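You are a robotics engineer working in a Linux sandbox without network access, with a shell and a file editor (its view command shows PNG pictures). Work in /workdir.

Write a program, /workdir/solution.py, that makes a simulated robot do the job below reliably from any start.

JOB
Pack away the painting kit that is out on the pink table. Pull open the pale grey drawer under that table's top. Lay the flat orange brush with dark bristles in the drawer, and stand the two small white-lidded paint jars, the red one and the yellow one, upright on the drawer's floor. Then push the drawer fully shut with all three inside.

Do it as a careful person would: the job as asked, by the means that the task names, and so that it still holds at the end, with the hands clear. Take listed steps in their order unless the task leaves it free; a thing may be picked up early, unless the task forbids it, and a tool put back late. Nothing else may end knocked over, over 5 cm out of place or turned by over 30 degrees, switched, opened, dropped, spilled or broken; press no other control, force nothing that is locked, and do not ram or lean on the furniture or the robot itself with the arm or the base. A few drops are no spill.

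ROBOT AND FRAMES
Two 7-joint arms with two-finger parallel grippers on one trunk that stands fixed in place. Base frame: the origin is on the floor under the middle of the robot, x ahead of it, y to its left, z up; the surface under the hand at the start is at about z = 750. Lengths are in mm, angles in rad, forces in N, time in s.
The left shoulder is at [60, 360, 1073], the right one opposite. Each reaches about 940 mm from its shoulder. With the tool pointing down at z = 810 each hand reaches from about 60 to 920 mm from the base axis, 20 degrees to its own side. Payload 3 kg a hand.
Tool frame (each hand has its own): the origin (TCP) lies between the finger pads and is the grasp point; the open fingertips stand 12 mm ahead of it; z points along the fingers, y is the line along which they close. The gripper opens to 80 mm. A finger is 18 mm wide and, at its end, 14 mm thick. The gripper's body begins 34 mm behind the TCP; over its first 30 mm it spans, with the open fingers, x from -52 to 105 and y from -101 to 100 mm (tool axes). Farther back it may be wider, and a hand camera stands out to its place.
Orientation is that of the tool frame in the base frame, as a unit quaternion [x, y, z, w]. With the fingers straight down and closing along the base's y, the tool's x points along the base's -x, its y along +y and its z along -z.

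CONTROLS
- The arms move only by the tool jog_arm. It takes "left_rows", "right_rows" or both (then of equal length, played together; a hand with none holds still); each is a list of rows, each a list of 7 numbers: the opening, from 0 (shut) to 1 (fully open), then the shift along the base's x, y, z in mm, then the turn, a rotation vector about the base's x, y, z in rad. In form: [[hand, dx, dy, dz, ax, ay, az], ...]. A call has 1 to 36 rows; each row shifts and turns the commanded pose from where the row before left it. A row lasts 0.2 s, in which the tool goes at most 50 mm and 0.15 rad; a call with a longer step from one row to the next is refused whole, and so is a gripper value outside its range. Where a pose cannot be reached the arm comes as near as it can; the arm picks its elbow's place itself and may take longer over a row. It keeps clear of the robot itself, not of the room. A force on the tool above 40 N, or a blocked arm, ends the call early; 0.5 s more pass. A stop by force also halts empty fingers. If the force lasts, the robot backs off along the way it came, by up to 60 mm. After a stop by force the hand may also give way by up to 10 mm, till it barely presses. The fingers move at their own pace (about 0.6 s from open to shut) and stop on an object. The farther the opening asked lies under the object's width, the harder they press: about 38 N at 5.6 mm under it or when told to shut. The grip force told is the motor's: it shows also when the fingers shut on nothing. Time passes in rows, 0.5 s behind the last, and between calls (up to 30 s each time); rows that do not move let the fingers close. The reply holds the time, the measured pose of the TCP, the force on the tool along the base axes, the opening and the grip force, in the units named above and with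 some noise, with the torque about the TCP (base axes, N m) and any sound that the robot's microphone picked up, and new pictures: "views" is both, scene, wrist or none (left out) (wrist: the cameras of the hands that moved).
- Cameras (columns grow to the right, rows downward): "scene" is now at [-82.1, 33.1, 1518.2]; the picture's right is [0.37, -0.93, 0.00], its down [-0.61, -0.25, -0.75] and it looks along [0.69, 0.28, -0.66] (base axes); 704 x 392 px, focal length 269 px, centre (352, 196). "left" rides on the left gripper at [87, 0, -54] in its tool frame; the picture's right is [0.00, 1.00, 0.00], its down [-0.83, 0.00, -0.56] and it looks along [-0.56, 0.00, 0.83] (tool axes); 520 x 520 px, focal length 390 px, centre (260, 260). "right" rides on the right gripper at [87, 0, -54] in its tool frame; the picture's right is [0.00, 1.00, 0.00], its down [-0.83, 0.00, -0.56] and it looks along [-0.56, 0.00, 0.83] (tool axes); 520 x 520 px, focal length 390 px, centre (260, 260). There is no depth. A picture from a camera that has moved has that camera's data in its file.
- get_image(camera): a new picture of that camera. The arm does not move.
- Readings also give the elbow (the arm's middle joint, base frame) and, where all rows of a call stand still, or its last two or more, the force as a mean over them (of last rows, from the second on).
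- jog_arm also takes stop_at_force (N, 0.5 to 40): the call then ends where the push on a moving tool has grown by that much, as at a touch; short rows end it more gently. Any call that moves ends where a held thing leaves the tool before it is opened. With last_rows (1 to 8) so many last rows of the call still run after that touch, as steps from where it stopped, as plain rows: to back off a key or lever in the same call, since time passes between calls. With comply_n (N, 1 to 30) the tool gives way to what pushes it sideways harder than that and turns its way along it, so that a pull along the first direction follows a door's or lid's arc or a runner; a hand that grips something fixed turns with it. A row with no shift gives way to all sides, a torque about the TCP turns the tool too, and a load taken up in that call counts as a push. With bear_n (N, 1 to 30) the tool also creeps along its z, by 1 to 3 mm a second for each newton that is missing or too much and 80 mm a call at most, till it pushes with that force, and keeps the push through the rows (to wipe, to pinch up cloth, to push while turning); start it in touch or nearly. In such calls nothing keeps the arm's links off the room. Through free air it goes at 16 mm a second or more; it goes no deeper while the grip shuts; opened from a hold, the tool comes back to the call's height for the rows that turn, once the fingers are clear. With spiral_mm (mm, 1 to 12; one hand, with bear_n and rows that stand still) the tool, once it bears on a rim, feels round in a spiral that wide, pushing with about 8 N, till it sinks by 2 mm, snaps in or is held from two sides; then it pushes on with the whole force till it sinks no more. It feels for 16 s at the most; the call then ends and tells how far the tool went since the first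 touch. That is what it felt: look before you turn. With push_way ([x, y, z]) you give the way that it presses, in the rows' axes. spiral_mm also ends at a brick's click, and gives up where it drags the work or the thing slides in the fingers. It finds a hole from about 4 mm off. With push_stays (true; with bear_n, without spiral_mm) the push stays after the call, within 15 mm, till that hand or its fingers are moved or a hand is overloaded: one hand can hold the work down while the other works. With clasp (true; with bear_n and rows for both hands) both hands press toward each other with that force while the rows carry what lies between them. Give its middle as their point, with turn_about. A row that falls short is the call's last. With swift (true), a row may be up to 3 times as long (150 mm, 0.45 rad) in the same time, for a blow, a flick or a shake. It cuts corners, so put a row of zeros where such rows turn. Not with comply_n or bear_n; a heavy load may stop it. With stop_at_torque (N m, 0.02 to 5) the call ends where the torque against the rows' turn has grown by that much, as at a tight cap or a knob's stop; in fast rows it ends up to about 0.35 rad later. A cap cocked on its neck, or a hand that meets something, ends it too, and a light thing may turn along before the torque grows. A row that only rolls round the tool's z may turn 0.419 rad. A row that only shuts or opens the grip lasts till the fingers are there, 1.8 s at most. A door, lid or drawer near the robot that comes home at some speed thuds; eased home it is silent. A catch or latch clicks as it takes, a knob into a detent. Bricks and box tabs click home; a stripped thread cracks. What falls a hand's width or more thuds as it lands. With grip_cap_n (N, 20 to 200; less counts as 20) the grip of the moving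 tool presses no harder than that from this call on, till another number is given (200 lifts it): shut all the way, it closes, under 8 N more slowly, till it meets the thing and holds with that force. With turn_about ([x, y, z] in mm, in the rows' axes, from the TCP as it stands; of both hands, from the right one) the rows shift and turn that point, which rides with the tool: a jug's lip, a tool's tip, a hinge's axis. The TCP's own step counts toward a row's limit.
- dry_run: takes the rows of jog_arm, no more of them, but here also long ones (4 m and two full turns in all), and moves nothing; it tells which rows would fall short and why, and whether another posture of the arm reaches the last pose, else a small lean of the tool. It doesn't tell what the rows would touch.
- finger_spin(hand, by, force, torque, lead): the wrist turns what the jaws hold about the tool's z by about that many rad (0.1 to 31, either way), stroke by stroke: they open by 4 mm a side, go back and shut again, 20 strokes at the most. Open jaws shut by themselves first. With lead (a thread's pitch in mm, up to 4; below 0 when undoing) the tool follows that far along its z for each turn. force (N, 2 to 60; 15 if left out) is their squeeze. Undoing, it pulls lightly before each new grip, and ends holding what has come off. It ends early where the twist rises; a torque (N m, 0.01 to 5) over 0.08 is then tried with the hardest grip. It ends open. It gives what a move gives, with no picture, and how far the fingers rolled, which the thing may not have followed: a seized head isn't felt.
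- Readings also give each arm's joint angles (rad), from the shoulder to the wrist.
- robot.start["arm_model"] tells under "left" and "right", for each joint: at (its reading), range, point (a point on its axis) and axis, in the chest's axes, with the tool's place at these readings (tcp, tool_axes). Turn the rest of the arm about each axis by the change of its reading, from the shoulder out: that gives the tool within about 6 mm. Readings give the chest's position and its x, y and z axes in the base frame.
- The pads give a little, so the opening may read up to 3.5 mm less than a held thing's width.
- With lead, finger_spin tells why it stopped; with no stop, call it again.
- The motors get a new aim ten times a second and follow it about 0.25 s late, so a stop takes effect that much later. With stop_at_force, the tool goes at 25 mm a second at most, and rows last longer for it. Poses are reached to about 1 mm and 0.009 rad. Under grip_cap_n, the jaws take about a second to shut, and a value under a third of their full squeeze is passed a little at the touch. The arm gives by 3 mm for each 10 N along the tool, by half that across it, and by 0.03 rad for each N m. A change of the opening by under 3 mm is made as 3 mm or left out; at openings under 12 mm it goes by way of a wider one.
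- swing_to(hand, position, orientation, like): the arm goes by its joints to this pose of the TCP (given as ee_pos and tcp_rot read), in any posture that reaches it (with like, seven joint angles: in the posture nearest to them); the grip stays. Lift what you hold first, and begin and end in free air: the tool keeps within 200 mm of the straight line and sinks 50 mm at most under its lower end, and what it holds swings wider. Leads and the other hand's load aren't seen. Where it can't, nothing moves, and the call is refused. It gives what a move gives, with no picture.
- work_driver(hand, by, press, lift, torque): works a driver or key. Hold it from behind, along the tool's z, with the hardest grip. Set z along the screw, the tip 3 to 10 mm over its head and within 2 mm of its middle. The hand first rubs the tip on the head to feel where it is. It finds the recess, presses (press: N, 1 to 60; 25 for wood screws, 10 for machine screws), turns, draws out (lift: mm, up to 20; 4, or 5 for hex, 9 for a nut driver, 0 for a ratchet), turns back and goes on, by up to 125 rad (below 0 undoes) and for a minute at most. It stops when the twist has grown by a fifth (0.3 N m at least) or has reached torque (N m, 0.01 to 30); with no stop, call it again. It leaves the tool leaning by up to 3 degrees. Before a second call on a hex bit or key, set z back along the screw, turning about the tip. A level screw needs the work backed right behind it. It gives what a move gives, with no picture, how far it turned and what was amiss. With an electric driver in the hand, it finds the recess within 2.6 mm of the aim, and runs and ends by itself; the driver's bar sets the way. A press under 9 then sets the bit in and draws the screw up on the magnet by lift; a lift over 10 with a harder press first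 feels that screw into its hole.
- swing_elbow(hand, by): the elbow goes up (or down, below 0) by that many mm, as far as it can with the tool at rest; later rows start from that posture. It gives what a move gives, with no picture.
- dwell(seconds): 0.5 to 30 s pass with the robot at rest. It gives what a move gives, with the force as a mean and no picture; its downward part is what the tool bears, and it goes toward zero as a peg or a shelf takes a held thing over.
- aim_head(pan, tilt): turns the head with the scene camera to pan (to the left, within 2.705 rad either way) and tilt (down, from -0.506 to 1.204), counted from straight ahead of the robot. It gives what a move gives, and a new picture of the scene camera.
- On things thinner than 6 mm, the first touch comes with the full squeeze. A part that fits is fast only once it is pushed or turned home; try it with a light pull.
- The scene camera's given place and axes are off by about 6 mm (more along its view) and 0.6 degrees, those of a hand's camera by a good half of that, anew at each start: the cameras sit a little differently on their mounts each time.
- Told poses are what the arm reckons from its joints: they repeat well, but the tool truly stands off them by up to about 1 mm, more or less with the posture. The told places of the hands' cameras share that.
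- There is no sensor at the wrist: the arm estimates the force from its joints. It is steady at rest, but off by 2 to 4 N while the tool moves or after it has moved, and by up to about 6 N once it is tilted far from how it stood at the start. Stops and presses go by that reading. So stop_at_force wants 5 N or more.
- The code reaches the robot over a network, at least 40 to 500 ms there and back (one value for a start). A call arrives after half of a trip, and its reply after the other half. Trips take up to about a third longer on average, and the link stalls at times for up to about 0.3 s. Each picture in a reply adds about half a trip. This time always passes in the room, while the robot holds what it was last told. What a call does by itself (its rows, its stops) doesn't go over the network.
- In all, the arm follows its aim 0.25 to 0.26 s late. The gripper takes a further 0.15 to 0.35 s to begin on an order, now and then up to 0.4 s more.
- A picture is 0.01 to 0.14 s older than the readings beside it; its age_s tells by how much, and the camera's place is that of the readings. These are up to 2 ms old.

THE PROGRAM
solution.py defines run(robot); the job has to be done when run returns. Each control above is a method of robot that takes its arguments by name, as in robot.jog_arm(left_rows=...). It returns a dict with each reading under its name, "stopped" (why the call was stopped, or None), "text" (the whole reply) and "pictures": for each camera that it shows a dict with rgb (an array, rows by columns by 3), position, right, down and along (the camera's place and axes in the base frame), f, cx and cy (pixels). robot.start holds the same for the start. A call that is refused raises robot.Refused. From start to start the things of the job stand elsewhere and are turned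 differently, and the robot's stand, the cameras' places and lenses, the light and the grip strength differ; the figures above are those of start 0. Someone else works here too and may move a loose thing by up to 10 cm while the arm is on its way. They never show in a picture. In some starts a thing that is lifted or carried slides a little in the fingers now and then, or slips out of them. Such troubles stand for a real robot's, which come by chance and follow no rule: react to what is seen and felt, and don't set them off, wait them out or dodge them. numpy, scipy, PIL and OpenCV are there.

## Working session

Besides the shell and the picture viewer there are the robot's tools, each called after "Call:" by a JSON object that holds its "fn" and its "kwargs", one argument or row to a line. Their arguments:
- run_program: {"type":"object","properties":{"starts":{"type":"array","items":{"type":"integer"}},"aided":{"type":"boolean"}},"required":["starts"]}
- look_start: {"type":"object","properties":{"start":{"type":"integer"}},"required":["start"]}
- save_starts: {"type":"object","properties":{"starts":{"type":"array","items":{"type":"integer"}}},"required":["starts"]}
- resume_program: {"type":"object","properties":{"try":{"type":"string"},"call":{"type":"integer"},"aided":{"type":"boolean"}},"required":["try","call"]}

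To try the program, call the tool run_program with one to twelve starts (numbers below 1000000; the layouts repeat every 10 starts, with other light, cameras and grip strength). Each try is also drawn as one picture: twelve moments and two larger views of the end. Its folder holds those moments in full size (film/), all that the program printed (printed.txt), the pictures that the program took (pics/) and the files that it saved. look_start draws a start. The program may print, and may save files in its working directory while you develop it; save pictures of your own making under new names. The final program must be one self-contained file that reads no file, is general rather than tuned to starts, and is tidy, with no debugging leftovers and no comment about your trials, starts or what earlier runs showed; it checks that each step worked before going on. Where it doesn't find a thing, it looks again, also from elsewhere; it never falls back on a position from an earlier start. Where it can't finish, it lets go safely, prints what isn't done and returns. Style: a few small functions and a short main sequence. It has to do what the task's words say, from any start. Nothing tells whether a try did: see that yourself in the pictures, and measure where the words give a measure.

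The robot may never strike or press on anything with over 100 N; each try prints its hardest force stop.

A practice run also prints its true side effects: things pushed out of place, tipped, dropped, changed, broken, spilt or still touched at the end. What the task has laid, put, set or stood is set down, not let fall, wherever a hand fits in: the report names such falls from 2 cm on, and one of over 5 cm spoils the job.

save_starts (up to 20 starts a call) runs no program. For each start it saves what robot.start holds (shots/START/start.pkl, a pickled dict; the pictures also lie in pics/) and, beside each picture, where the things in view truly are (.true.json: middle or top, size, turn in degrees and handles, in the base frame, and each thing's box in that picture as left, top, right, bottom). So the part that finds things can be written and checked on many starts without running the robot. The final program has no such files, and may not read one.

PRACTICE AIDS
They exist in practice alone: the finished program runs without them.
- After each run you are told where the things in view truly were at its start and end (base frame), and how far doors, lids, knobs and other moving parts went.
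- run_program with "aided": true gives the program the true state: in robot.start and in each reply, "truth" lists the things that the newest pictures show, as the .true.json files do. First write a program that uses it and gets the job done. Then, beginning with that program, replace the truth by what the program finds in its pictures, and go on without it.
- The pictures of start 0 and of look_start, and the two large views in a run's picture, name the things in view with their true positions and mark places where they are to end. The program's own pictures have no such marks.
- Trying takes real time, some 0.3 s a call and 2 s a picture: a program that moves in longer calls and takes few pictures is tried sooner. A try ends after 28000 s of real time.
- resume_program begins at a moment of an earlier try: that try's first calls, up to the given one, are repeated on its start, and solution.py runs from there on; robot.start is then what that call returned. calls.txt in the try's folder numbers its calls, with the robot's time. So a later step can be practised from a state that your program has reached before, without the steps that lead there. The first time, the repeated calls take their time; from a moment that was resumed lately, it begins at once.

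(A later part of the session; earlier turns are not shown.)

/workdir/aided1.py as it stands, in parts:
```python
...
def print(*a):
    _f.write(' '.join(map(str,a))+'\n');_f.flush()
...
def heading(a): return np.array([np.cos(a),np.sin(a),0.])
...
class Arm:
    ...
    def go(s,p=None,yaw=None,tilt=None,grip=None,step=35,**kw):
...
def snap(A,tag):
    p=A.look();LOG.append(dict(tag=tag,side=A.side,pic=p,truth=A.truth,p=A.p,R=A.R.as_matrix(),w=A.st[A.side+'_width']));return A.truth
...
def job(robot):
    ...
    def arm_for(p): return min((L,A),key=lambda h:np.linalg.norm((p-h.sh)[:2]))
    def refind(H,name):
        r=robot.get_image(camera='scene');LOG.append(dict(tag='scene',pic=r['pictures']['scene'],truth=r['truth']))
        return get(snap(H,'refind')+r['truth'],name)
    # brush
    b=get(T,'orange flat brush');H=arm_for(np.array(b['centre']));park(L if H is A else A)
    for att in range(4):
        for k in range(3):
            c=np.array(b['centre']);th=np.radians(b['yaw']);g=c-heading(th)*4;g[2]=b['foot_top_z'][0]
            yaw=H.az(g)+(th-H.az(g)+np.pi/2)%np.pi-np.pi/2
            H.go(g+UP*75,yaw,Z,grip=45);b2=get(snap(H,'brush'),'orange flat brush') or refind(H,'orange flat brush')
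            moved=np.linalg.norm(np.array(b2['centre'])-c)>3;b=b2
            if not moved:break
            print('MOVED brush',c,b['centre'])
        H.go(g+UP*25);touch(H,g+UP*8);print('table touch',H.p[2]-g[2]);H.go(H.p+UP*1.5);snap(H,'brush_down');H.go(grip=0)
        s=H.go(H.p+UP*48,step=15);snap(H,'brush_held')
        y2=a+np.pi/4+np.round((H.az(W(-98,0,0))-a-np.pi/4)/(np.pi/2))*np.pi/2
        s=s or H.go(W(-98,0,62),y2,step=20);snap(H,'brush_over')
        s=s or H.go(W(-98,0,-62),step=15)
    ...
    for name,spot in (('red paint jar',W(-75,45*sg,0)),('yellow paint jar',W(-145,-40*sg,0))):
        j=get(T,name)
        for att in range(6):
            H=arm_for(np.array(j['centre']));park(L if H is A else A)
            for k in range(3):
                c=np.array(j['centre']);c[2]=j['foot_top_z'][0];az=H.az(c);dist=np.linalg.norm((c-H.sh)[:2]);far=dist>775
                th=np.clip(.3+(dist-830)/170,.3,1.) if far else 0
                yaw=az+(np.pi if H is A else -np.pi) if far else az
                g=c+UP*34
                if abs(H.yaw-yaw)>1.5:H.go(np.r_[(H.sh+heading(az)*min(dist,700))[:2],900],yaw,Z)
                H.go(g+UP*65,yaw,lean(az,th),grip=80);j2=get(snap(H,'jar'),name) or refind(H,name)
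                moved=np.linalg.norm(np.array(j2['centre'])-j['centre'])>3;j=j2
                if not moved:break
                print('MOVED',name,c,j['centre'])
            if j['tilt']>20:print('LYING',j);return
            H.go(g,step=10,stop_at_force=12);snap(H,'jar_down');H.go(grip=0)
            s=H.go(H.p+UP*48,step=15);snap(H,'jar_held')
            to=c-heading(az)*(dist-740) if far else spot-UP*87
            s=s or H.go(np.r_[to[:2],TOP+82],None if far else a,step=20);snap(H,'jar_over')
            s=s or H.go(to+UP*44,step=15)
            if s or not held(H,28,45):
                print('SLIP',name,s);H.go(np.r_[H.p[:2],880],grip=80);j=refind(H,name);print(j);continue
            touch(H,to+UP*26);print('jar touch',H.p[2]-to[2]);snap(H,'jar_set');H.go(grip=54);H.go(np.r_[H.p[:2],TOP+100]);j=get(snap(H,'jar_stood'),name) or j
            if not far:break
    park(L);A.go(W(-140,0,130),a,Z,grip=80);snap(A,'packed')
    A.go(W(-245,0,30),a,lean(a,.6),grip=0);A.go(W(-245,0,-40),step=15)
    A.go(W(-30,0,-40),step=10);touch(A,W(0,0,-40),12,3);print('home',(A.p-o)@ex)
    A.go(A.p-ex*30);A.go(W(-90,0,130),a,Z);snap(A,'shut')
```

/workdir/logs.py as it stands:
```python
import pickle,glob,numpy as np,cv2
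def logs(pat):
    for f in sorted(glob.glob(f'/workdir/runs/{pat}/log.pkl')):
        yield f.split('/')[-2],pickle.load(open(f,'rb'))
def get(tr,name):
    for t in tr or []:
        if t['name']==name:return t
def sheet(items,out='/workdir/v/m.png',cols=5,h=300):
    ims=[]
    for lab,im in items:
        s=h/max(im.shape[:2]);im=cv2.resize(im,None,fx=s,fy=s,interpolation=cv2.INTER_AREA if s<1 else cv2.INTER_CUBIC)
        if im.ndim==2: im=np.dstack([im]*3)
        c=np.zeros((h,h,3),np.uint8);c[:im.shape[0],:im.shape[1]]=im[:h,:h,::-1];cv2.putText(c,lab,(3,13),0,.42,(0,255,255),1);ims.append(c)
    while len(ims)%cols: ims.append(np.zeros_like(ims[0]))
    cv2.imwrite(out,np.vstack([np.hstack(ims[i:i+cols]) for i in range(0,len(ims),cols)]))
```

View /workdir/v/m.png

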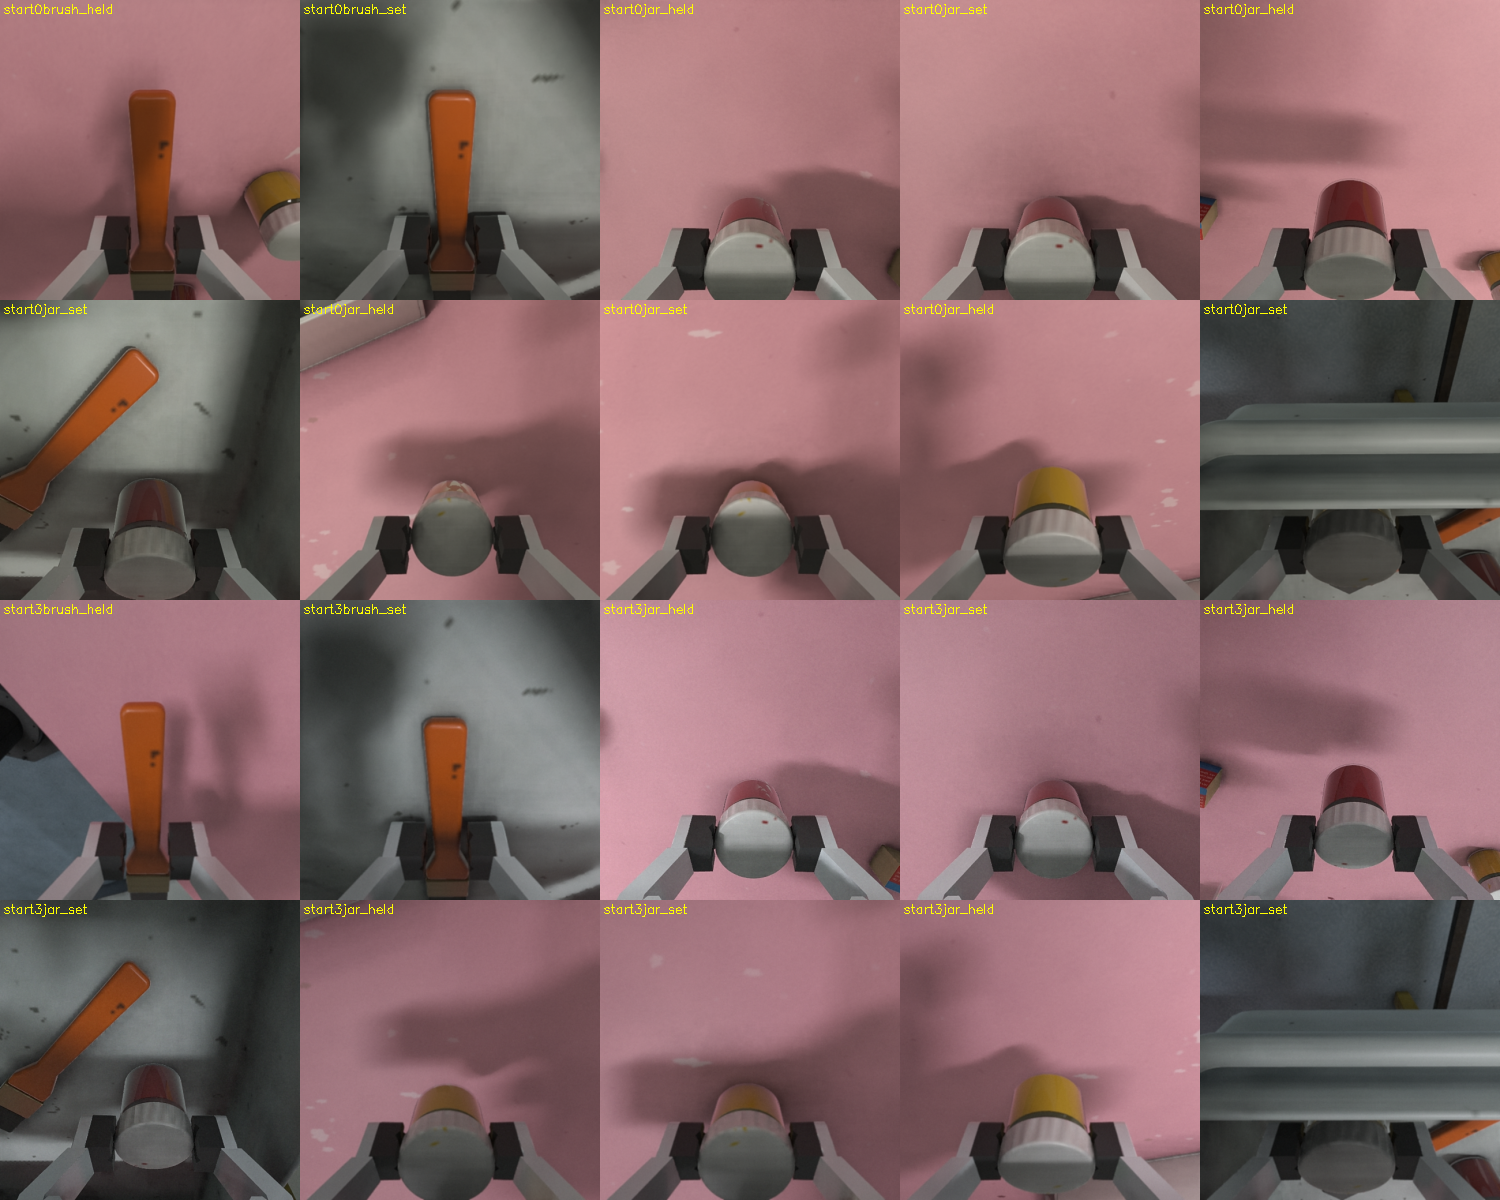

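```bash
cd /workdir; python3 - <<'E'
s=open('aided1.py').read()
s=s.replace("g=c+UP*34","g=c+UP*(19 if far else 21.5)").replace("g+UP*65,yaw","g+UP*75,yaw")
s=s.replace("s=H.go(H.p+UP*48,step=15);snap(H,'jar_held')","print('grip',H.st[H.side+'_width']);s=H.go(H.p+UP*45,step=15);snap(H,'jar_held')")
s=s.replace("TOP+82","TOP+66").replace("to+UP*44","to+UP*45").replace("to+UP*26","to+UP*14").replace("print('jar touch',H.p[2]-to[2])","print('jar touch',H.p[2]-to[2],H.st[H.side+'_width'],H.st[H.side+'_ft_torque'])")
s=s.replace("g=c-heading(th)*4","g=c-heading(th)*10")
open('solution.py','w').write(s);open('aided2.py','w').write(s)
E
```

```text
(no output)
```

Call:
{"fn": "run_program", "kwargs": {
  "starts": [0,6,8],
  "aided": true
}}

```text
start 0: the program ran to its end; ended at 224 s after 141 calls; force stops 0; side effects: none; picture: runs/008_start0/film.png
truly, at the start (base frame, mm): pink table drawer middle [777.0, 137.0, 675.0], slid to 0.0 (shut 0.0, open 210.0); orange flat brush middle [780.0, 10.0, 753.0], turned -63.0 degrees; red paint jar middle [880.0, -120.0, 768.0], turned -90.0 degrees; yellow paint jar middle [860.0, 30.0, 768.0], turned -90.0 degrees; candle tin middle [609.0, 388.0, 763.0], turned -90.0 degrees; steel tweezers middle [668.0, 342.0, 754.0], turned 1.0 degrees; tweezers leaf middle [655.0, 350.0, 755.0], turned to -0.0 degrees (shut 6.0, open 0.0); curled wax shaving middle [703.0, 317.0, 751.0], turned -67.0 degrees; curled wax shaving middle [709.0, 326.0, 751.0], turned -42.0 degrees; curled wax shaving middle [716.0, 317.0, 751.0], turned 55.0 degrees; candle tin middle [687.0, 389.0, 763.0], turned -90.0 degrees; curled wax shaving middle [727.0, 329.0, 751.0], turned -2.0 degrees; candle tin middle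 [622.0, 450.0, 763.0], turned -90.0 degrees; boxed eraser middle [860.0, -260.0, 762.0], turned -90.0 degrees; curled wax shaving middle [728.0, 365.0, 751.0], turned 53.0 degrees; red paint jar lid middle [880.0, -120.0, 784.0], turned -90.0 degrees
truly, at the end (base frame, mm): pink table drawer middle [777.0, 137.0, 675.0], slid to -0.0 (shut 0.0, open 210.0); orange flat brush middle [739.0, 131.0, 667.0], turned -44.0 degrees; red paint jar middle [755.0, 181.0, 682.0], turned -110.0 degrees; yellow paint jar middle [685.0, 97.0, 682.0], turned -71.0 degrees; yellow paint jar lid middle [685.0, 97.0, 698.0], turned -71.0 degrees; steel tweezers middle [668.0, 342.0, 754.0], turned 1.0 degrees; curled wax shaving middle [703.0, 317.0, 751.0], turned -67.0 degrees; candle tin middle [609.0, 388.0, 763.0], turned -90.0 degrees; curled wax shaving middle [716.0, 317.0, 751.0], turned 55.0 degrees; curled wax shaving middle [709.0, 326.0, 751.0], turned -42.0 degrees; red paint jar lid middle [755.0, 181.0, 698.0], turned -110.0 degrees; curled wax shaving middle [729.0, 318.0, 751.0], turned 81.0 degrees; curled wax shaving middle [727.0, 329.0, 751.0], turned -2.0 degrees; curled wax shaving middle [738.0, 318.0, 751.0], turned 105.0 degrees; curled wax shaving middle [755.0, 317.0, 751.0], turned 0.0 degrees; candle tin middle [687.0, 389.0, 763.0], turned -90.0 degrees
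truly, parts that move: pink table drawer slides from 0 (shut) to 210 (open) mm: 0 at the start, 0 to 210 on the way, -0 at the end; tweezers leaf turns from 6 (shut) to 0 (open) degrees: -0 at the start, -0 to -0 on the way, -0 at the end; hot plate dial turns from 0 (shut) to 243 (open) degrees: 0 at the start, 0 to 0 on the way, 0 at the end; clear craft case lid turns from 0 (shut) to 170 (open) degrees: -0 at the start, -0 to -0 on the way, -0 at the end; bright pink case lid turns from 0 (shut) to 170 (open) degrees: 0 at the start, 0 to 0 on the way, 0 at the end; pale pink case lid turns from 0 (shut) to 170 (open) degrees: 0 at the start, 0 to 0 on the way, 0 at the end; upper organiser drawer slides from 0 (shut) to 62 (open) mm: 0 at the start, 0 to 0 on the way, 0 at the end; lower organiser drawer slides from 0 (shut) to 62 (open) mm: 0 at the start, 0 to 0 on the way, 0 at the end

start 6: the program ran to its end; ended at 153 s after 102 calls; force stops 0; side effects: none; picture: runs/008_start6/film.png
truly, at the start (base frame, mm): pink table drawer middle [646.0, -381.0, 675.0], slid to 0.0 (shut 0.0, open 210.0); orange flat brush middle [699.0, -484.0, 753.0], turned 123.0 degrees; red paint jar middle [538.0, -636.0, 768.0], turned -135.0 degrees; yellow paint jar middle [629.0, -516.0, 768.0], turned -135.0 degrees; red paint jar lid middle [538.0, -636.0, 784.0], turned -135.0 degrees; candle tin middle [705.0, -85.0, 763.0], turned -135.0 degrees; boxed eraser middle [424.0, -721.0, 762.0], turned -135.0 degrees; steel tweezers middle [714.0, -160.0, 754.0], turned -44.0 degrees; tweezers leaf middle [711.0, -144.0, 755.0], turned to -0.0 degrees (shut 6.0, open 0.0); candle tin middle [758.0, -51.0, 763.0], turned -135.0 degrees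; yellow paint jar lid middle [629.0, -516.0, 784.0], turned -135.0 degrees; candle tin middle [761.0, -140.0, 763.0], turned -135.0 degrees; curled wax shaving middle [721.0, -202.0, 751.0], turned -112.0 degrees; curled wax shaving middle [732.0, -199.0, 751.0], turned -87.0 degrees; candle tin middle [789.0, 4.0, 763.0], turned -135.0 degrees; curled wax shaving middle [731.0, -211.0, 751.0], turned 10.0 degrees
truly, at the end (base frame, mm): pink table drawer middle [646.0, -381.0, 675.0], slid to -0.0 (shut 0.0, open 210.0); steel tweezers middle [714.0, -160.0, 754.0], turned -44.0 degrees; tweezers leaf middle [711.0, -144.0, 755.0], turned to -0.0 degrees (shut 6.0, open 0.0); curled wax shaving middle [721.0, -202.0, 751.0], turned -112.0 degrees; candle tin middle [705.0, -85.0, 763.0], turned -135.0 degrees; curled wax shaving middle [731.0, -211.0, 751.0], turned 10.0 degrees; curled wax shaving middle [732.0, -199.0, 751.0], turned -87.0 degrees; curled wax shaving middle [740.0, -220.0, 751.0], turned 36.0 degrees; curled wax shaving middle [747.0, -211.0, 751.0], turned -47.0 degrees; curled wax shaving middle [747.0, -226.0, 751.0], turned 60.0 degrees; curled wax shaving middle [758.0, -239.0, 751.0], turned -45.0 degrees; candle tin middle [761.0, -140.0, 763.0], turned -135.0 degrees; curled wax shaving middle [767.0, -249.0, 751.0], turned -7.0 degrees; curled wax shaving middle [772.0, -186.0, 751.0], turned 8.0 degrees; curled wax shaving middle [778.0, -232.0, 751.0], turned 0.0 degrees; curled wax shaving middle [778.0, -241.0, 751.0], turned 2.0 degrees
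truly, parts that move: pink table drawer slides from 0 (shut) to 210 (open) mm: 0 at the start, 0 to 210 on the way, -0 at the end; tweezers leaf turns from 6 (shut) to 0 (open) degrees: -0 at the start, -0 to -0 on the way, -0 at the end; bright pink case lid turns from 0 (shut) to 170 (open) degrees: 0 at the start, 0 to 0 on the way, 0 at the end; clear craft case lid turns from 0 (shut) to 170 (open) degrees: -0 at the start, -0 to -0 on the way, -0 at the end; upper organiser drawer slides from 0 (shut) to 62 (open) mm: 0 at the start, 0 to 0 on the way, 0 at the end; pale pink case lid turns from 0 (shut) to 170 (open) degrees: 0 at the start, 0 to 0 on the way, 0 at the end; lower organiser drawer slides from 0 (shut) to 62 (open) mm: 0 at the start, 0 to 0 on the way, 0 at the end

start 8: the program ran to its end; ended at 228 s after 140 calls; force stops 0; side effects: none; picture: runs/008_start8/film.png
truly, at the start (base frame, mm): pink table drawer middle [777.0, 137.0, 675.0], slid to 0.0 (shut 0.0, open 210.0); orange flat brush middle [763.0, -32.0, 753.0], turned 85.0 degrees; red paint jar middle [880.0, -120.0, 768.0], turned -90.0 degrees; yellow paint jar middle [860.0, 30.0, 768.0], turned -90.0 degrees; candle tin middle [609.0, 388.0, 763.0], turned -90.0 degrees; steel tweezers middle [668.0, 342.0, 754.0], turned 1.0 degrees; tweezers leaf middle [655.0, 350.0, 755.0], turned to -0.0 degrees (shut 6.0, open 0.0); candle tin middle [622.0, 450.0, 763.0], turned -90.0 degrees; candle tin middle [687.0, 389.0, 763.0], turned -90.0 degrees; curled wax shaving middle [703.0, 317.0, 751.0], turned -67.0 degrees; curled wax shaving middle [709.0, 326.0, 751.0], turned -42.0 degrees; curled wax shaving middle [716.0, 317.0, 751.0], turned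 55.0 degrees; candle tin middle [689.0, 450.0, 763.0], turned -90.0 degrees; curled wax shaving middle [727.0, 329.0, 751.0], turned -2.0 degrees; candle tin middle [605.0, 511.0, 763.0], turned -90.0 degrees; curled wax shaving middle [728.0, 365.0, 751.0], turned 53.0 degrees
truly, at the end (base frame, mm): pink table drawer middle [777.0, 137.0, 675.0], slid to -0.0 (shut 0.0, open 210.0); orange flat brush middle [737.0, 144.0, 667.0], turned 45.0 degrees; red paint jar middle [752.0, 85.0, 682.0], turned -108.0 degrees; yellow paint jar middle [686.0, 177.0, 682.0], turned -69.0 degrees; yellow paint jar lid middle [686.0, 177.0, 698.0], turned -69.0 degrees; steel tweezers middle [668.0, 342.0, 754.0], turned 1.0 degrees; tweezers leaf middle [655.0, 350.0, 755.0], turned to -0.0 degrees (shut 6.0, open 0.0); curled wax shaving middle [703.0, 317.0, 751.0], turned -67.0 degrees; candle tin middle [609.0, 388.0, 763.0], turned -90.0 degrees; curled wax shaving middle [716.0, 317.0, 751.0], turned 55.0 degrees; red paint jar lid middle [752.0, 85.0, 698.0], turned -108.0 degrees; curled wax shaving middle [709.0, 326.0, 751.0], turned -42.0 degrees; curled wax shaving middle [729.0, 318.0, 751.0], turned 81.0 degrees; curled wax shaving middle [727.0, 329.0, 751.0], turned -2.0 degrees; curled wax shaving middle [738.0, 318.0, 751.0], turned 105.0 degrees; curled wax shaving middle [755.0, 317.0, 751.0], turned 0.0 degrees
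truly, parts that move: pink table drawer slides from 0 (shut) to 210 (open) mm: 0 at the start, 0 to 210 on the way, -0 at the end; tweezers leaf turns from 6 (shut) to 0 (open) degrees: -0 at the start, -0 to -0 on the way, -0 at the end; hot plate dial turns from 0 (shut) to 243 (open) degrees: 0 at the start, 0 to 0 on the way, 0 at the end; clear craft case lid turns from 0 (shut) to 170 (open) degrees: -0 at the start, -0 to -0 on the way, -0 at the end; bright pink case lid turns from 0 (shut) to 170 (open) degrees: 0 at the start, 0 to 0 on the way, 0 at the end; pale pink case lid turns from 0 (shut) to 170 (open) degrees: 0 at the start, 0 to 0 on the way, 0 at the end; lower organiser drawer slides from 0 (shut) to 62 (open) mm: 0 at the start, 0 to 0 on the way, 0 at the end; upper organiser drawer slides from 0 (shut) to 62 (open) mm: 0 at the start, 0 to 0 on the way, 0 at the end
```

```bash
cd /workdir; for d in runs/008_start*; do echo $d $(grep -vE "^t=" $d/trace.txt | cut -c1-150| sed -E 's/(\.[0-9][0-9])[0-9]+/\1/g' | tr '\n' ';'); done; grep -h -B3 SLIP runs/008_start*/trace.txt | cut -c1-140
```

```text
runs/008_start0 depth -3.83;hook -183.3;table touch 11.89;floor touch -73.79;grip 29.2;jar touch 21.39 28.9 [0.08, 0.24, 0.14];grip 28.9;jar touch 22.79 28.9 [0.18, -0.25, -0.2];grip 34.2;jar touch 16.29 34.2 [0.1, -0.14, 0.2];grip 33.0;jar touch 23.79 32.5 [0.02, -0.17, 0.25];home -8.29;
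runs/008_start6 depth -2.84;hook -182.12;table touch 12.60;floor touch -73.20;grip 29.0;jar touch 24.39 28.7 [0.02, 0.16, 0.15];grip 34.0;jar touch 22.79 33.7 [-0.04, 0.1, 0.19];home -8.95;
runs/008_start8 depth -4.05;hook -182.60;table touch 12.20;floor touch -73.5;grip 29.4;jar touch 20.10 29.1 [0.02, 0.23, -0.07];grip 28.8;jar touch 24.29 28.6 [0.17, 0.05, 0.05];grip 33.6;jar touch 18.89 33.6 [0.08, 0.08, 0.16];grip 33.0;jar touch 21.5 33.0 [0.12, 0.05, -0.05];home -9.5;
```

```bash
cd /workdir; ls
python3 -c "
from logs import *
it=[]
for n,L in logs('008*'):
    for name in ['red paint jar','yellow paint jar']:
        print(n,name,[(e['tag'][4:],(np.subtract(get(e['truth'],name)['centre'],e['p'])).round().astype(int).tolist(),get(e['truth'],name)['tilt']) for e in L if e['tag'] in('jar_held','jar_over','jar_set') and get(e['truth'],name) and np.linalg.norm(np.subtract(get(e['truth'],name)['centre'],e['p']))<30])
    if n[-1]=='8': it+=[(n[4:]+e['tag'],e['pic']['rgb']) for e in L if e['tag'] in('front','cal','ajar','open','survey','brush','jar','jar_set','jar_stood','packed','shut','brush_laid')]
sheet(it,cols=6,h=250)
"
```

```text
aided1.py
aided2.py
geo.py
kin.py
lib0.py
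lib1.py
logs.py
mont.py
pics
runs
shots
solution.py
start0
summ.py
t1.py
v
008_start0 red paint jar [('held', [0, -1, 0], 0), ('over', [-1, 0, 0], 0), ('set', [-1, 0, -2], 3), ('held', [0, 0, -4], 0), ('over', [0, 0, -3], 0), ('set', [0, -1, -4], 0)]
008_start0 yellow paint jar [('held', [1, 0, 3], 1), ('over', [0, 0, 2], 1), ('set', [1, 0, 3], 1), ('held', [0, 0, -3], 0), ('over', [1, 1, -4], 0), ('set', [0, 0, -5], 0)]
008_start6 red paint jar [('held', [0, 0, -2], 0), ('over', [-1, 0, -6], 1), ('set', [-1, 1, -5], 0)]
008_start6 yellow paint jar [('held', [0, 0, -3], 0), ('over', [0, 0, -3], 0), ('set', [0, 0, -4], 0)]
008_start8 red paint jar [('held', [0, 1, -1], 0), ('over', [1, 0, -2], 0), ('set', [1, 1, -2], 0), ('held', [-2, 0, -3], 0), ('over', [-2, -1, -3], 0), ('set', [-2, 0, -5], 0)]
008_start8 yellow paint jar [('held', [0, 0, -1], 1), ('over', [0, 0, 0], 1), ('set', [0, 0, 0], 1), ('held', [0, 0, -2], 0), ('over', [0, 1, -2], 0), ('set', [1, 0, -2], 0)]
```

View /workdir/v/m.png

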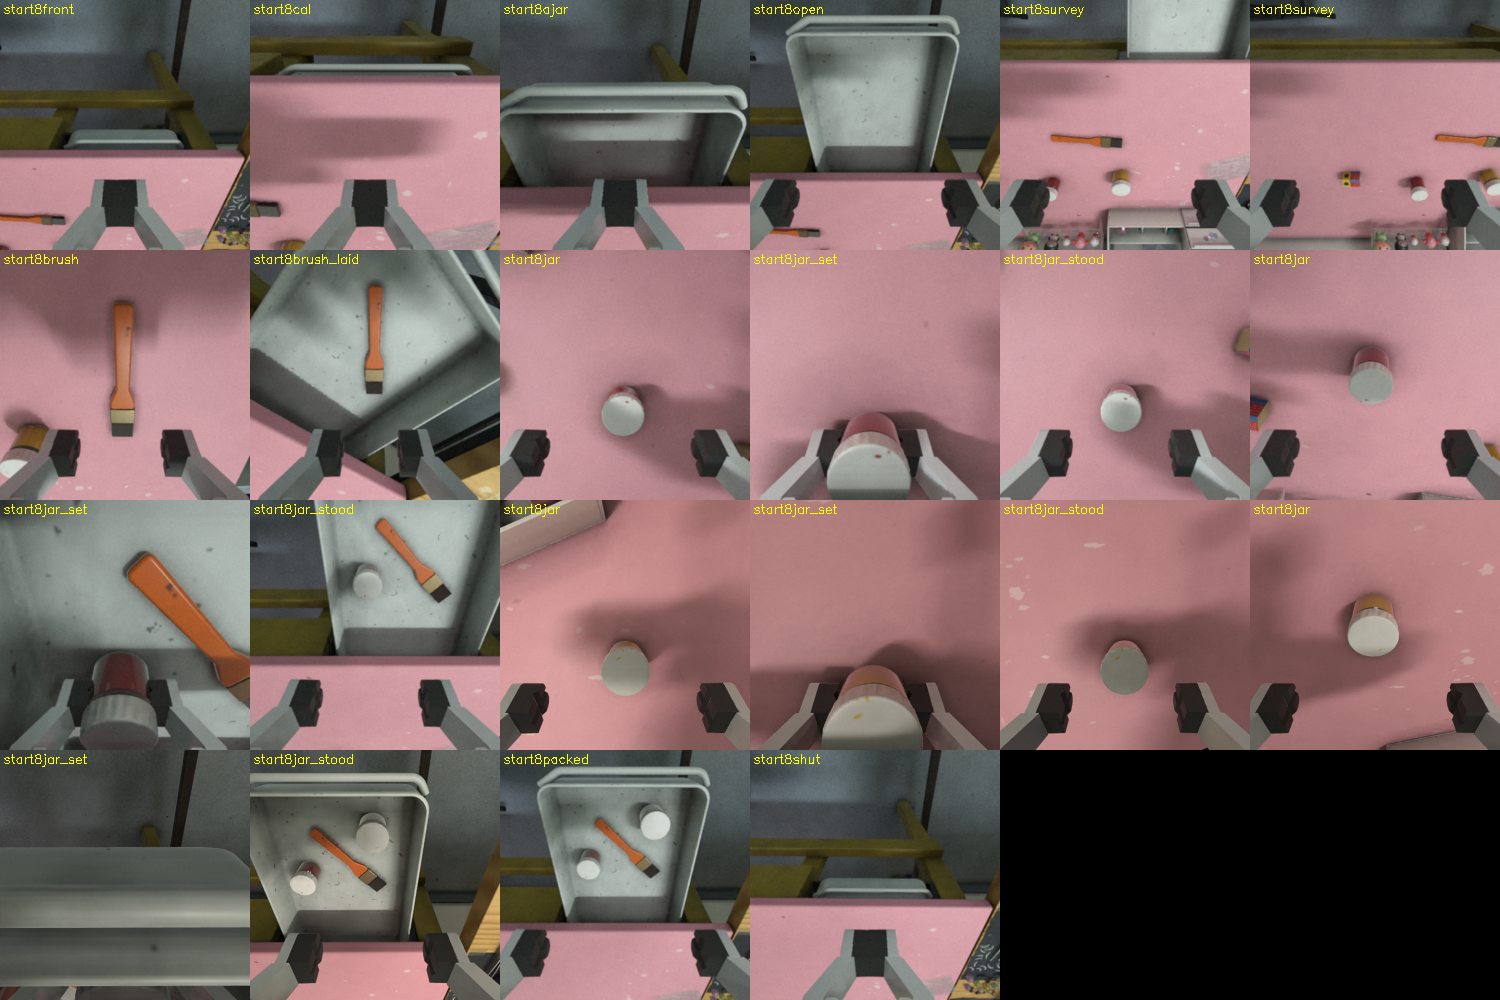

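```bash
cd /workdir && ls && cat lib1.py && cat aided2.py
```

```text
aided1.py
aided2.py
geo.py
kin.py
lib0.py
lib1.py
logs.py
mont.py
pics
runs
shots
solution.py
start0
summ.py
t1.py
v
import numpy as np, pickle
from scipy.spatial.transform import Rotation as Rot
DOWN=np.diag([-1.,1,-1]);UP=np.array([0,0,1.])
def heading(a): return np.array([np.cos(a),np.sin(a),0.])
def lean(az,by): return np.cross(heading(az),UP)*by
def attitude(yaw,tilt): return Rot.from_rotvec(tilt)*Rot.from_euler('z',yaw)*Rot.from_matrix(DOWN)
def wrap(a,about=0.): return about+(a-about+np.pi)%(2*np.pi)-np.pi
class Arm:
    def __init__(s,robot,side):
        s.r=robot;s.side=side;s.st=robot.start;s.grip=min(1,s.st[side+'_width']/80);s.yaw=0.;s.sync()
        s.sh=np.array([60,360. if side=='left' else -360.,1073])
    def sync(s):
        s.p=np.array(s.st[s.side+'_ee_pos'],float);s.R=Rot.from_quat(s.st[s.side+'_tcp_rot'])
        z=s.R.apply([0,0,1]);ax=np.cross(-UP,z);n=np.linalg.norm(ax)
        s.tilt=ax/max(n,1e-9)*np.arctan2(n,-z[2])
        x=Rot.from_rotvec(-s.tilt).apply(s.R.apply([-1,0,0]));s.yaw=wrap(np.arctan2(x[1],x[0]),s.yaw)
    def az(s,p): return np.arctan2(p[1]-s.sh[1],p[0]-s.sh[0])
    def rows(s,rows,**kw):
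        s.st=s.r.jog_arm(**{s.side+'_rows':[[float(v) for v in r] for r in rows]},**kw)
        st=s.st;h=s.side
        print(f"t={st['t']} {h} p={st[h+'_ee_pos']} F={st[h+'_wrist_force']} w={st[h+'_width']} g={st[h+'_grip_force']} q={np.round(st[h+'_joint angles'],2).tolist()} stop={st['stopped']}",[l for l in st['text'].split('\n') if 'sound' in l or 'short' in l])
    def go(s,p=None,yaw=None,tilt=None,grip=None,step=35,**kw):
        if grip is not None:s.grip=grip/80
        p=s.p if p is None else np.array(p,float);yaw=s.yaw if yaw is None else yaw;tilt=s.tilt if tilt is None else np.array(tilt,float)
        n=int(max(1,np.ceil(np.linalg.norm(p-s.p)/step),np.ceil((abs(yaw-s.yaw)+np.linalg.norm(tilt-s.tilt))/.14)))
        ys=np.linspace(s.yaw,yaw,n+1);Rs=[attitude(y,t) for y,t in zip(ys,np.linspace(s.tilt,tilt,n+1))]
        rows=[[s.grip,*((p-s.p)/n),*(b*a.inv()).as_rotvec()] for a,b in zip(Rs,Rs[1:])]
        for i in range(0,n,36):
            s.rows(rows[i:i+36],**kw);s.yaw=ys[min(n,i+36)];s.sync()
            if s.st['stopped']:break
        return s.st['stopped']
    def look(s):
        r=s.r.get_image(camera=s.side);s.truth=r.get('truth');return r['pictures'][s.side]
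import numpy as np, pickle
_f=open('trace.txt','w')
def print(*a):
    _f.write(' '.join(map(str,a))+'\n');_f.flush()
from scipy.spatial.transform import Rotation as Rot
DOWN=np.diag([-1.,1,-1]);UP=np.array([0,0,1.])
def heading(a): return np.array([np.cos(a),np.sin(a),0.])
def lean(az,by): return np.cross(heading(az),UP)*by
def attitude(yaw,tilt): return Rot.from_rotvec(tilt)*Rot.from_euler('z',yaw)*Rot.from_matrix(DOWN)
def wrap(a,about=0.): return about+(a-about+np.pi)%(2*np.pi)-np.pi
class Arm:
    def __init__(s,robot,side):
        s.r=robot;s.side=side;s.st=robot.start;s.grip=min(1,s.st[side+'_width']/80);s.yaw=0.;s.sync()
        s.sh=np.array([60,360. if side=='left' else -360.,1073])
    def sync(s):
        s.p=np.array(s.st[s.side+'_ee_pos'],float);s.R=Rot.from_quat(s.st[s.side+'_tcp_rot'])
        z=s.R.apply([0,0,1]);ax=np.cross(-UP,z);n=np.linalg.norm(ax)
        s.tilt=ax/max(n,1e-9)*np.arctan2(n,-z[2])
        x=Rot.from_rotvec(-s.tilt).apply(s.R.apply([-1,0,0]));s.yaw=wrap(np.arctan2(x[1],x[0]),s.yaw)
    def az(s,p): return np.arctan2(p[1]-s.sh[1],p[0]-s.sh[0])
    def rows(s,rows,**kw):
        s.st=s.r.jog_arm(**{s.side+'_rows':[[float(v) for v in r] for r in rows]},**kw)
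        st=s.st;h=s.side
        print(f"t={st['t']} {h} p={st[h+'_ee_pos']} F={st[h+'_wrist_force']} w={st[h+'_width']} g={st[h+'_grip_force']} q={np.round(st[h+'_joint angles'],2).tolist()} stop={st['stopped']}",[l for l in st['text'].split('\n') if 'sound' in l or 'short' in l])
    def go(s,p=None,yaw=None,tilt=None,grip=None,step=35,**kw):
        if grip is not None:s.grip=grip/80
        p=s.p if p is None else np.array(p,float);yaw=s.yaw if yaw is None else yaw;tilt=s.tilt if tilt is None else np.array(tilt,float)
        n=int(max(1,np.ceil(np.linalg.norm(p-s.p)/step),np.ceil((abs(yaw-s.yaw)+np.linalg.norm(tilt-s.tilt))/.14)))
        ys=np.linspace(s.yaw,yaw,n+1);Rs=[attitude(y,t) for y,t in zip(ys,np.linspace(s.tilt,tilt,n+1))]
        rows=[[s.grip,*((p-s.p)/n),*(b*a.inv()).as_rotvec()] for a,b in zip(Rs,Rs[1:])]
        for i in range(0,n,36):
            s.rows(rows[i:i+36],**kw);s.yaw=ys[min(n,i+36)];s.sync()
            if s.st['stopped']:break
        return s.st['stopped']
    def look(s):
        r=s.r.get_image(camera=s.side);s.truth=r.get('truth');return r['pictures'][s.side]
LOG=[];Z=np.zeros(3);TOP=750.
def snap(A,tag):
    p=A.look();LOG.append(dict(tag=tag,side=A.side,pic=p,truth=A.truth,p=A.p,R=A.R.as_matrix(),w=A.st[A.side+'_width']));return A.truth
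def get(tr,name):
    for t in tr or []:
        if t['name']==name:return t
def touch(A,p,force=9,step=4):
    for _ in range(3):
        p0=A.p.copy()
        if not A.go(p,step=step,stop_at_force=force):return False
        if np.linalg.norm(A.p-p0)<2:return True
    return True
def park(A):
    s=1 if A.side=='left' else -1
    A.go([A.p[0],A.p[1],max(A.p[2],900)],tilt=Z);A.go([400,500*s,1030],0.3*s)
def run(robot):
    try: job(robot)
    finally: pickle.dump(LOG,open('log.pkl','wb'))
def job(robot):
    L=Arm(robot,'left');A=Arm(robot,'right');T=robot.start['truth']
    d=get(T,'pink table drawer');ex=-np.array(d['axis']);ex/=np.linalg.norm(ex);a=np.arctan2(ex[1],ex[0]);ey=np.cross(UP,ex)
    o=np.array(d['centre'])-ex*157;o[2]=TOP
    W=lambda x,y,z:o+ex*x+ey*y+UP*z
    park(L);park(A)
    r=robot.aim_head(pan=np.arctan2(o[1],o[0])-.2,tilt=.8);LOG.append(dict(tag='scene',pic=r['pictures']['scene'],truth=r['truth']));T=r['truth']+T
    A.go(W(-90,0,130),a,grip=0);snap(A,'front')
    A.go(W(40,0,70));snap(A,'cal')
    A.go(W(-100,0,90),a+np.pi/2)
    A.go(W(-80,0,0),tilt=lean(a,1.5))
    bar=W(-2,0,-38)
    t=lean(a,np.pi/2+.25);z=attitude(a+np.pi/2,t).apply([0,0,1])
    A.go(bar-z*30,a+np.pi/2,t,grip=20)
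    touch(A,bar+z*5,8)
    print('depth',(A.p-bar)@z)
    A.go(grip=0)
    A.go(A.p-ex*80,step=10,comply_n=5)
    A.go(grip=24);A.go(A.p-z*22)
    A.go(A.p+[0,0,60],tilt=lean(a,1.2))
    A.go(W(-90,0,60),tilt=Z)
    A.go(W(-45,0,30),a,grip=0);snap(A,'ajar')
    A.go(W(-45,0,-30),step=8,stop_at_force=12)
    A.go(W(-175,0,-30),step=12)
    A.go(W(-200,0,-30),step=4,stop_at_force=12)
    print('hook',(A.p-o)@ex)
    A.go(A.p+ex*10);A.go(A.p+UP*70,grip=80)
    A.go(W(-140,0,130));snap(A,'open')
    for y in (-100,-350):
        A.go(W(10,y,220));T=snap(A,'survey')+T
    def held(A,lo,hi): return lo<A.st[A.side+'_width']<hi
    def arm_for(p): return min((L,A),key=lambda h:np.linalg.norm((p-h.sh)[:2]))
    def refind(H,name):
        r=robot.get_image(camera='scene');LOG.append(dict(tag='scene',pic=r['pictures']['scene'],truth=r['truth']))
        return get(snap(H,'refind')+r['truth'],name)
    # brush
    b=get(T,'orange flat brush');H=arm_for(np.array(b['centre']));park(L if H is A else A)
    for att in range(4):
        for k in range(3):
            c=np.array(b['centre']);th=np.radians(b['yaw']);g=c-heading(th)*10;g[2]=b['foot_top_z'][0]
            yaw=H.az(g)+(th-H.az(g)+np.pi/2)%np.pi-np.pi/2
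            H.go(g+UP*75,yaw,Z,grip=45);b2=get(snap(H,'brush'),'orange flat brush') or refind(H,'orange flat brush')
            moved=np.linalg.norm(np.array(b2['centre'])-c)>3;b=b2
            if not moved:break
            print('MOVED brush',c,b['centre'])
        H.go(g+UP*25);touch(H,g+UP*8);print('table touch',H.p[2]-g[2]);H.go(H.p+UP*1.5);snap(H,'brush_down');H.go(grip=0)
        s=H.go(H.p+UP*48,step=15);snap(H,'brush_held')
        y2=a+np.pi/4+np.round((H.az(W(-98,0,0))-a-np.pi/4)/(np.pi/2))*np.pi/2
        s=s or H.go(W(-98,0,62),y2,step=20);snap(H,'brush_over')
        s=s or H.go(W(-98,0,-62),step=15)
        if s or not held(H,8,20):
            print('SLIP brush',s);H.go(np.r_[H.p[:2],880],grip=80);b=refind(H,'orange flat brush');print(b);continue
        touch(H,W(-98,0,-80));print('floor touch',H.p[2]-TOP);snap(H,'brush_set');H.go(grip=30);H.go(H.p+UP*130);snap(H,'brush_laid');break
    n=heading(y2+np.pi/2);n*=np.sign(n@ex);sg=np.sign(n@ey)
    for name,spot in (('red paint jar',W(-75,45*sg,0)),('yellow paint jar',W(-145,-40*sg,0))):
        j=get(T,name)
        for att in range(6):
            H=arm_for(np.array(j['centre']));park(L if H is A else A)
            for k in range(3):
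                c=np.array(j['centre']);c[2]=j['foot_top_z'][0];az=H.az(c);dist=np.linalg.norm((c-H.sh)[:2]);far=dist>775
                th=np.clip(.3+(dist-830)/170,.3,1.) if far else 0
                yaw=az+(np.pi if H is A else -np.pi) if far else az
                g=c+UP*(19 if far else 21.5)
                if abs(H.yaw-yaw)>1.5:H.go(np.r_[(H.sh+heading(az)*min(dist,700))[:2],900],yaw,Z)
                H.go(g+UP*75,yaw,lean(az,th),grip=80);j2=get(snap(H,'jar'),name) or refind(H,name)
                moved=np.linalg.norm(np.array(j2['centre'])-j['centre'])>3;j=j2
                if not moved:break
                print('MOVED',name,c,j['centre'])
            if j['tilt']>20:print('LYING',j);return
            H.go(g,step=10,stop_at_force=12);snap(H,'jar_down');H.go(grip=0)
            print('grip',H.st[H.side+'_width']);s=H.go(H.p+UP*45,step=15);snap(H,'jar_held')
            to=c-heading(az)*(dist-740) if far else spot-UP*87
            s=s or H.go(np.r_[to[:2],TOP+66],None if far else a,step=20);snap(H,'jar_over')
            s=s or H.go(to+UP*45,step=15)
            if s or not held(H,28,45):
                print('SLIP',name,s);H.go(np.r_[H.p[:2],880],grip=80);j=refind(H,name);print(j);continue
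            touch(H,to+UP*14);print('jar touch',H.p[2]-to[2],H.st[H.side+'_width'],H.st[H.side+'_ft_torque']);snap(H,'jar_set');H.go(grip=54);H.go(np.r_[H.p[:2],TOP+100]);j=get(snap(H,'jar_stood'),name) or j
            if not far:break
    park(L);A.go(W(-140,0,130),a,Z,grip=80);snap(A,'packed')
    A.go(W(-245,0,30),a,lean(a,.6),grip=0);A.go(W(-245,0,-40),step=15)
    A.go(W(-30,0,-40),step=10);touch(A,W(0,0,-40),12,3);print('home',(A.p-o)@ex)
    A.go(A.p-ex*30);A.go(W(-90,0,130),a,Z);snap(A,'shut')
```

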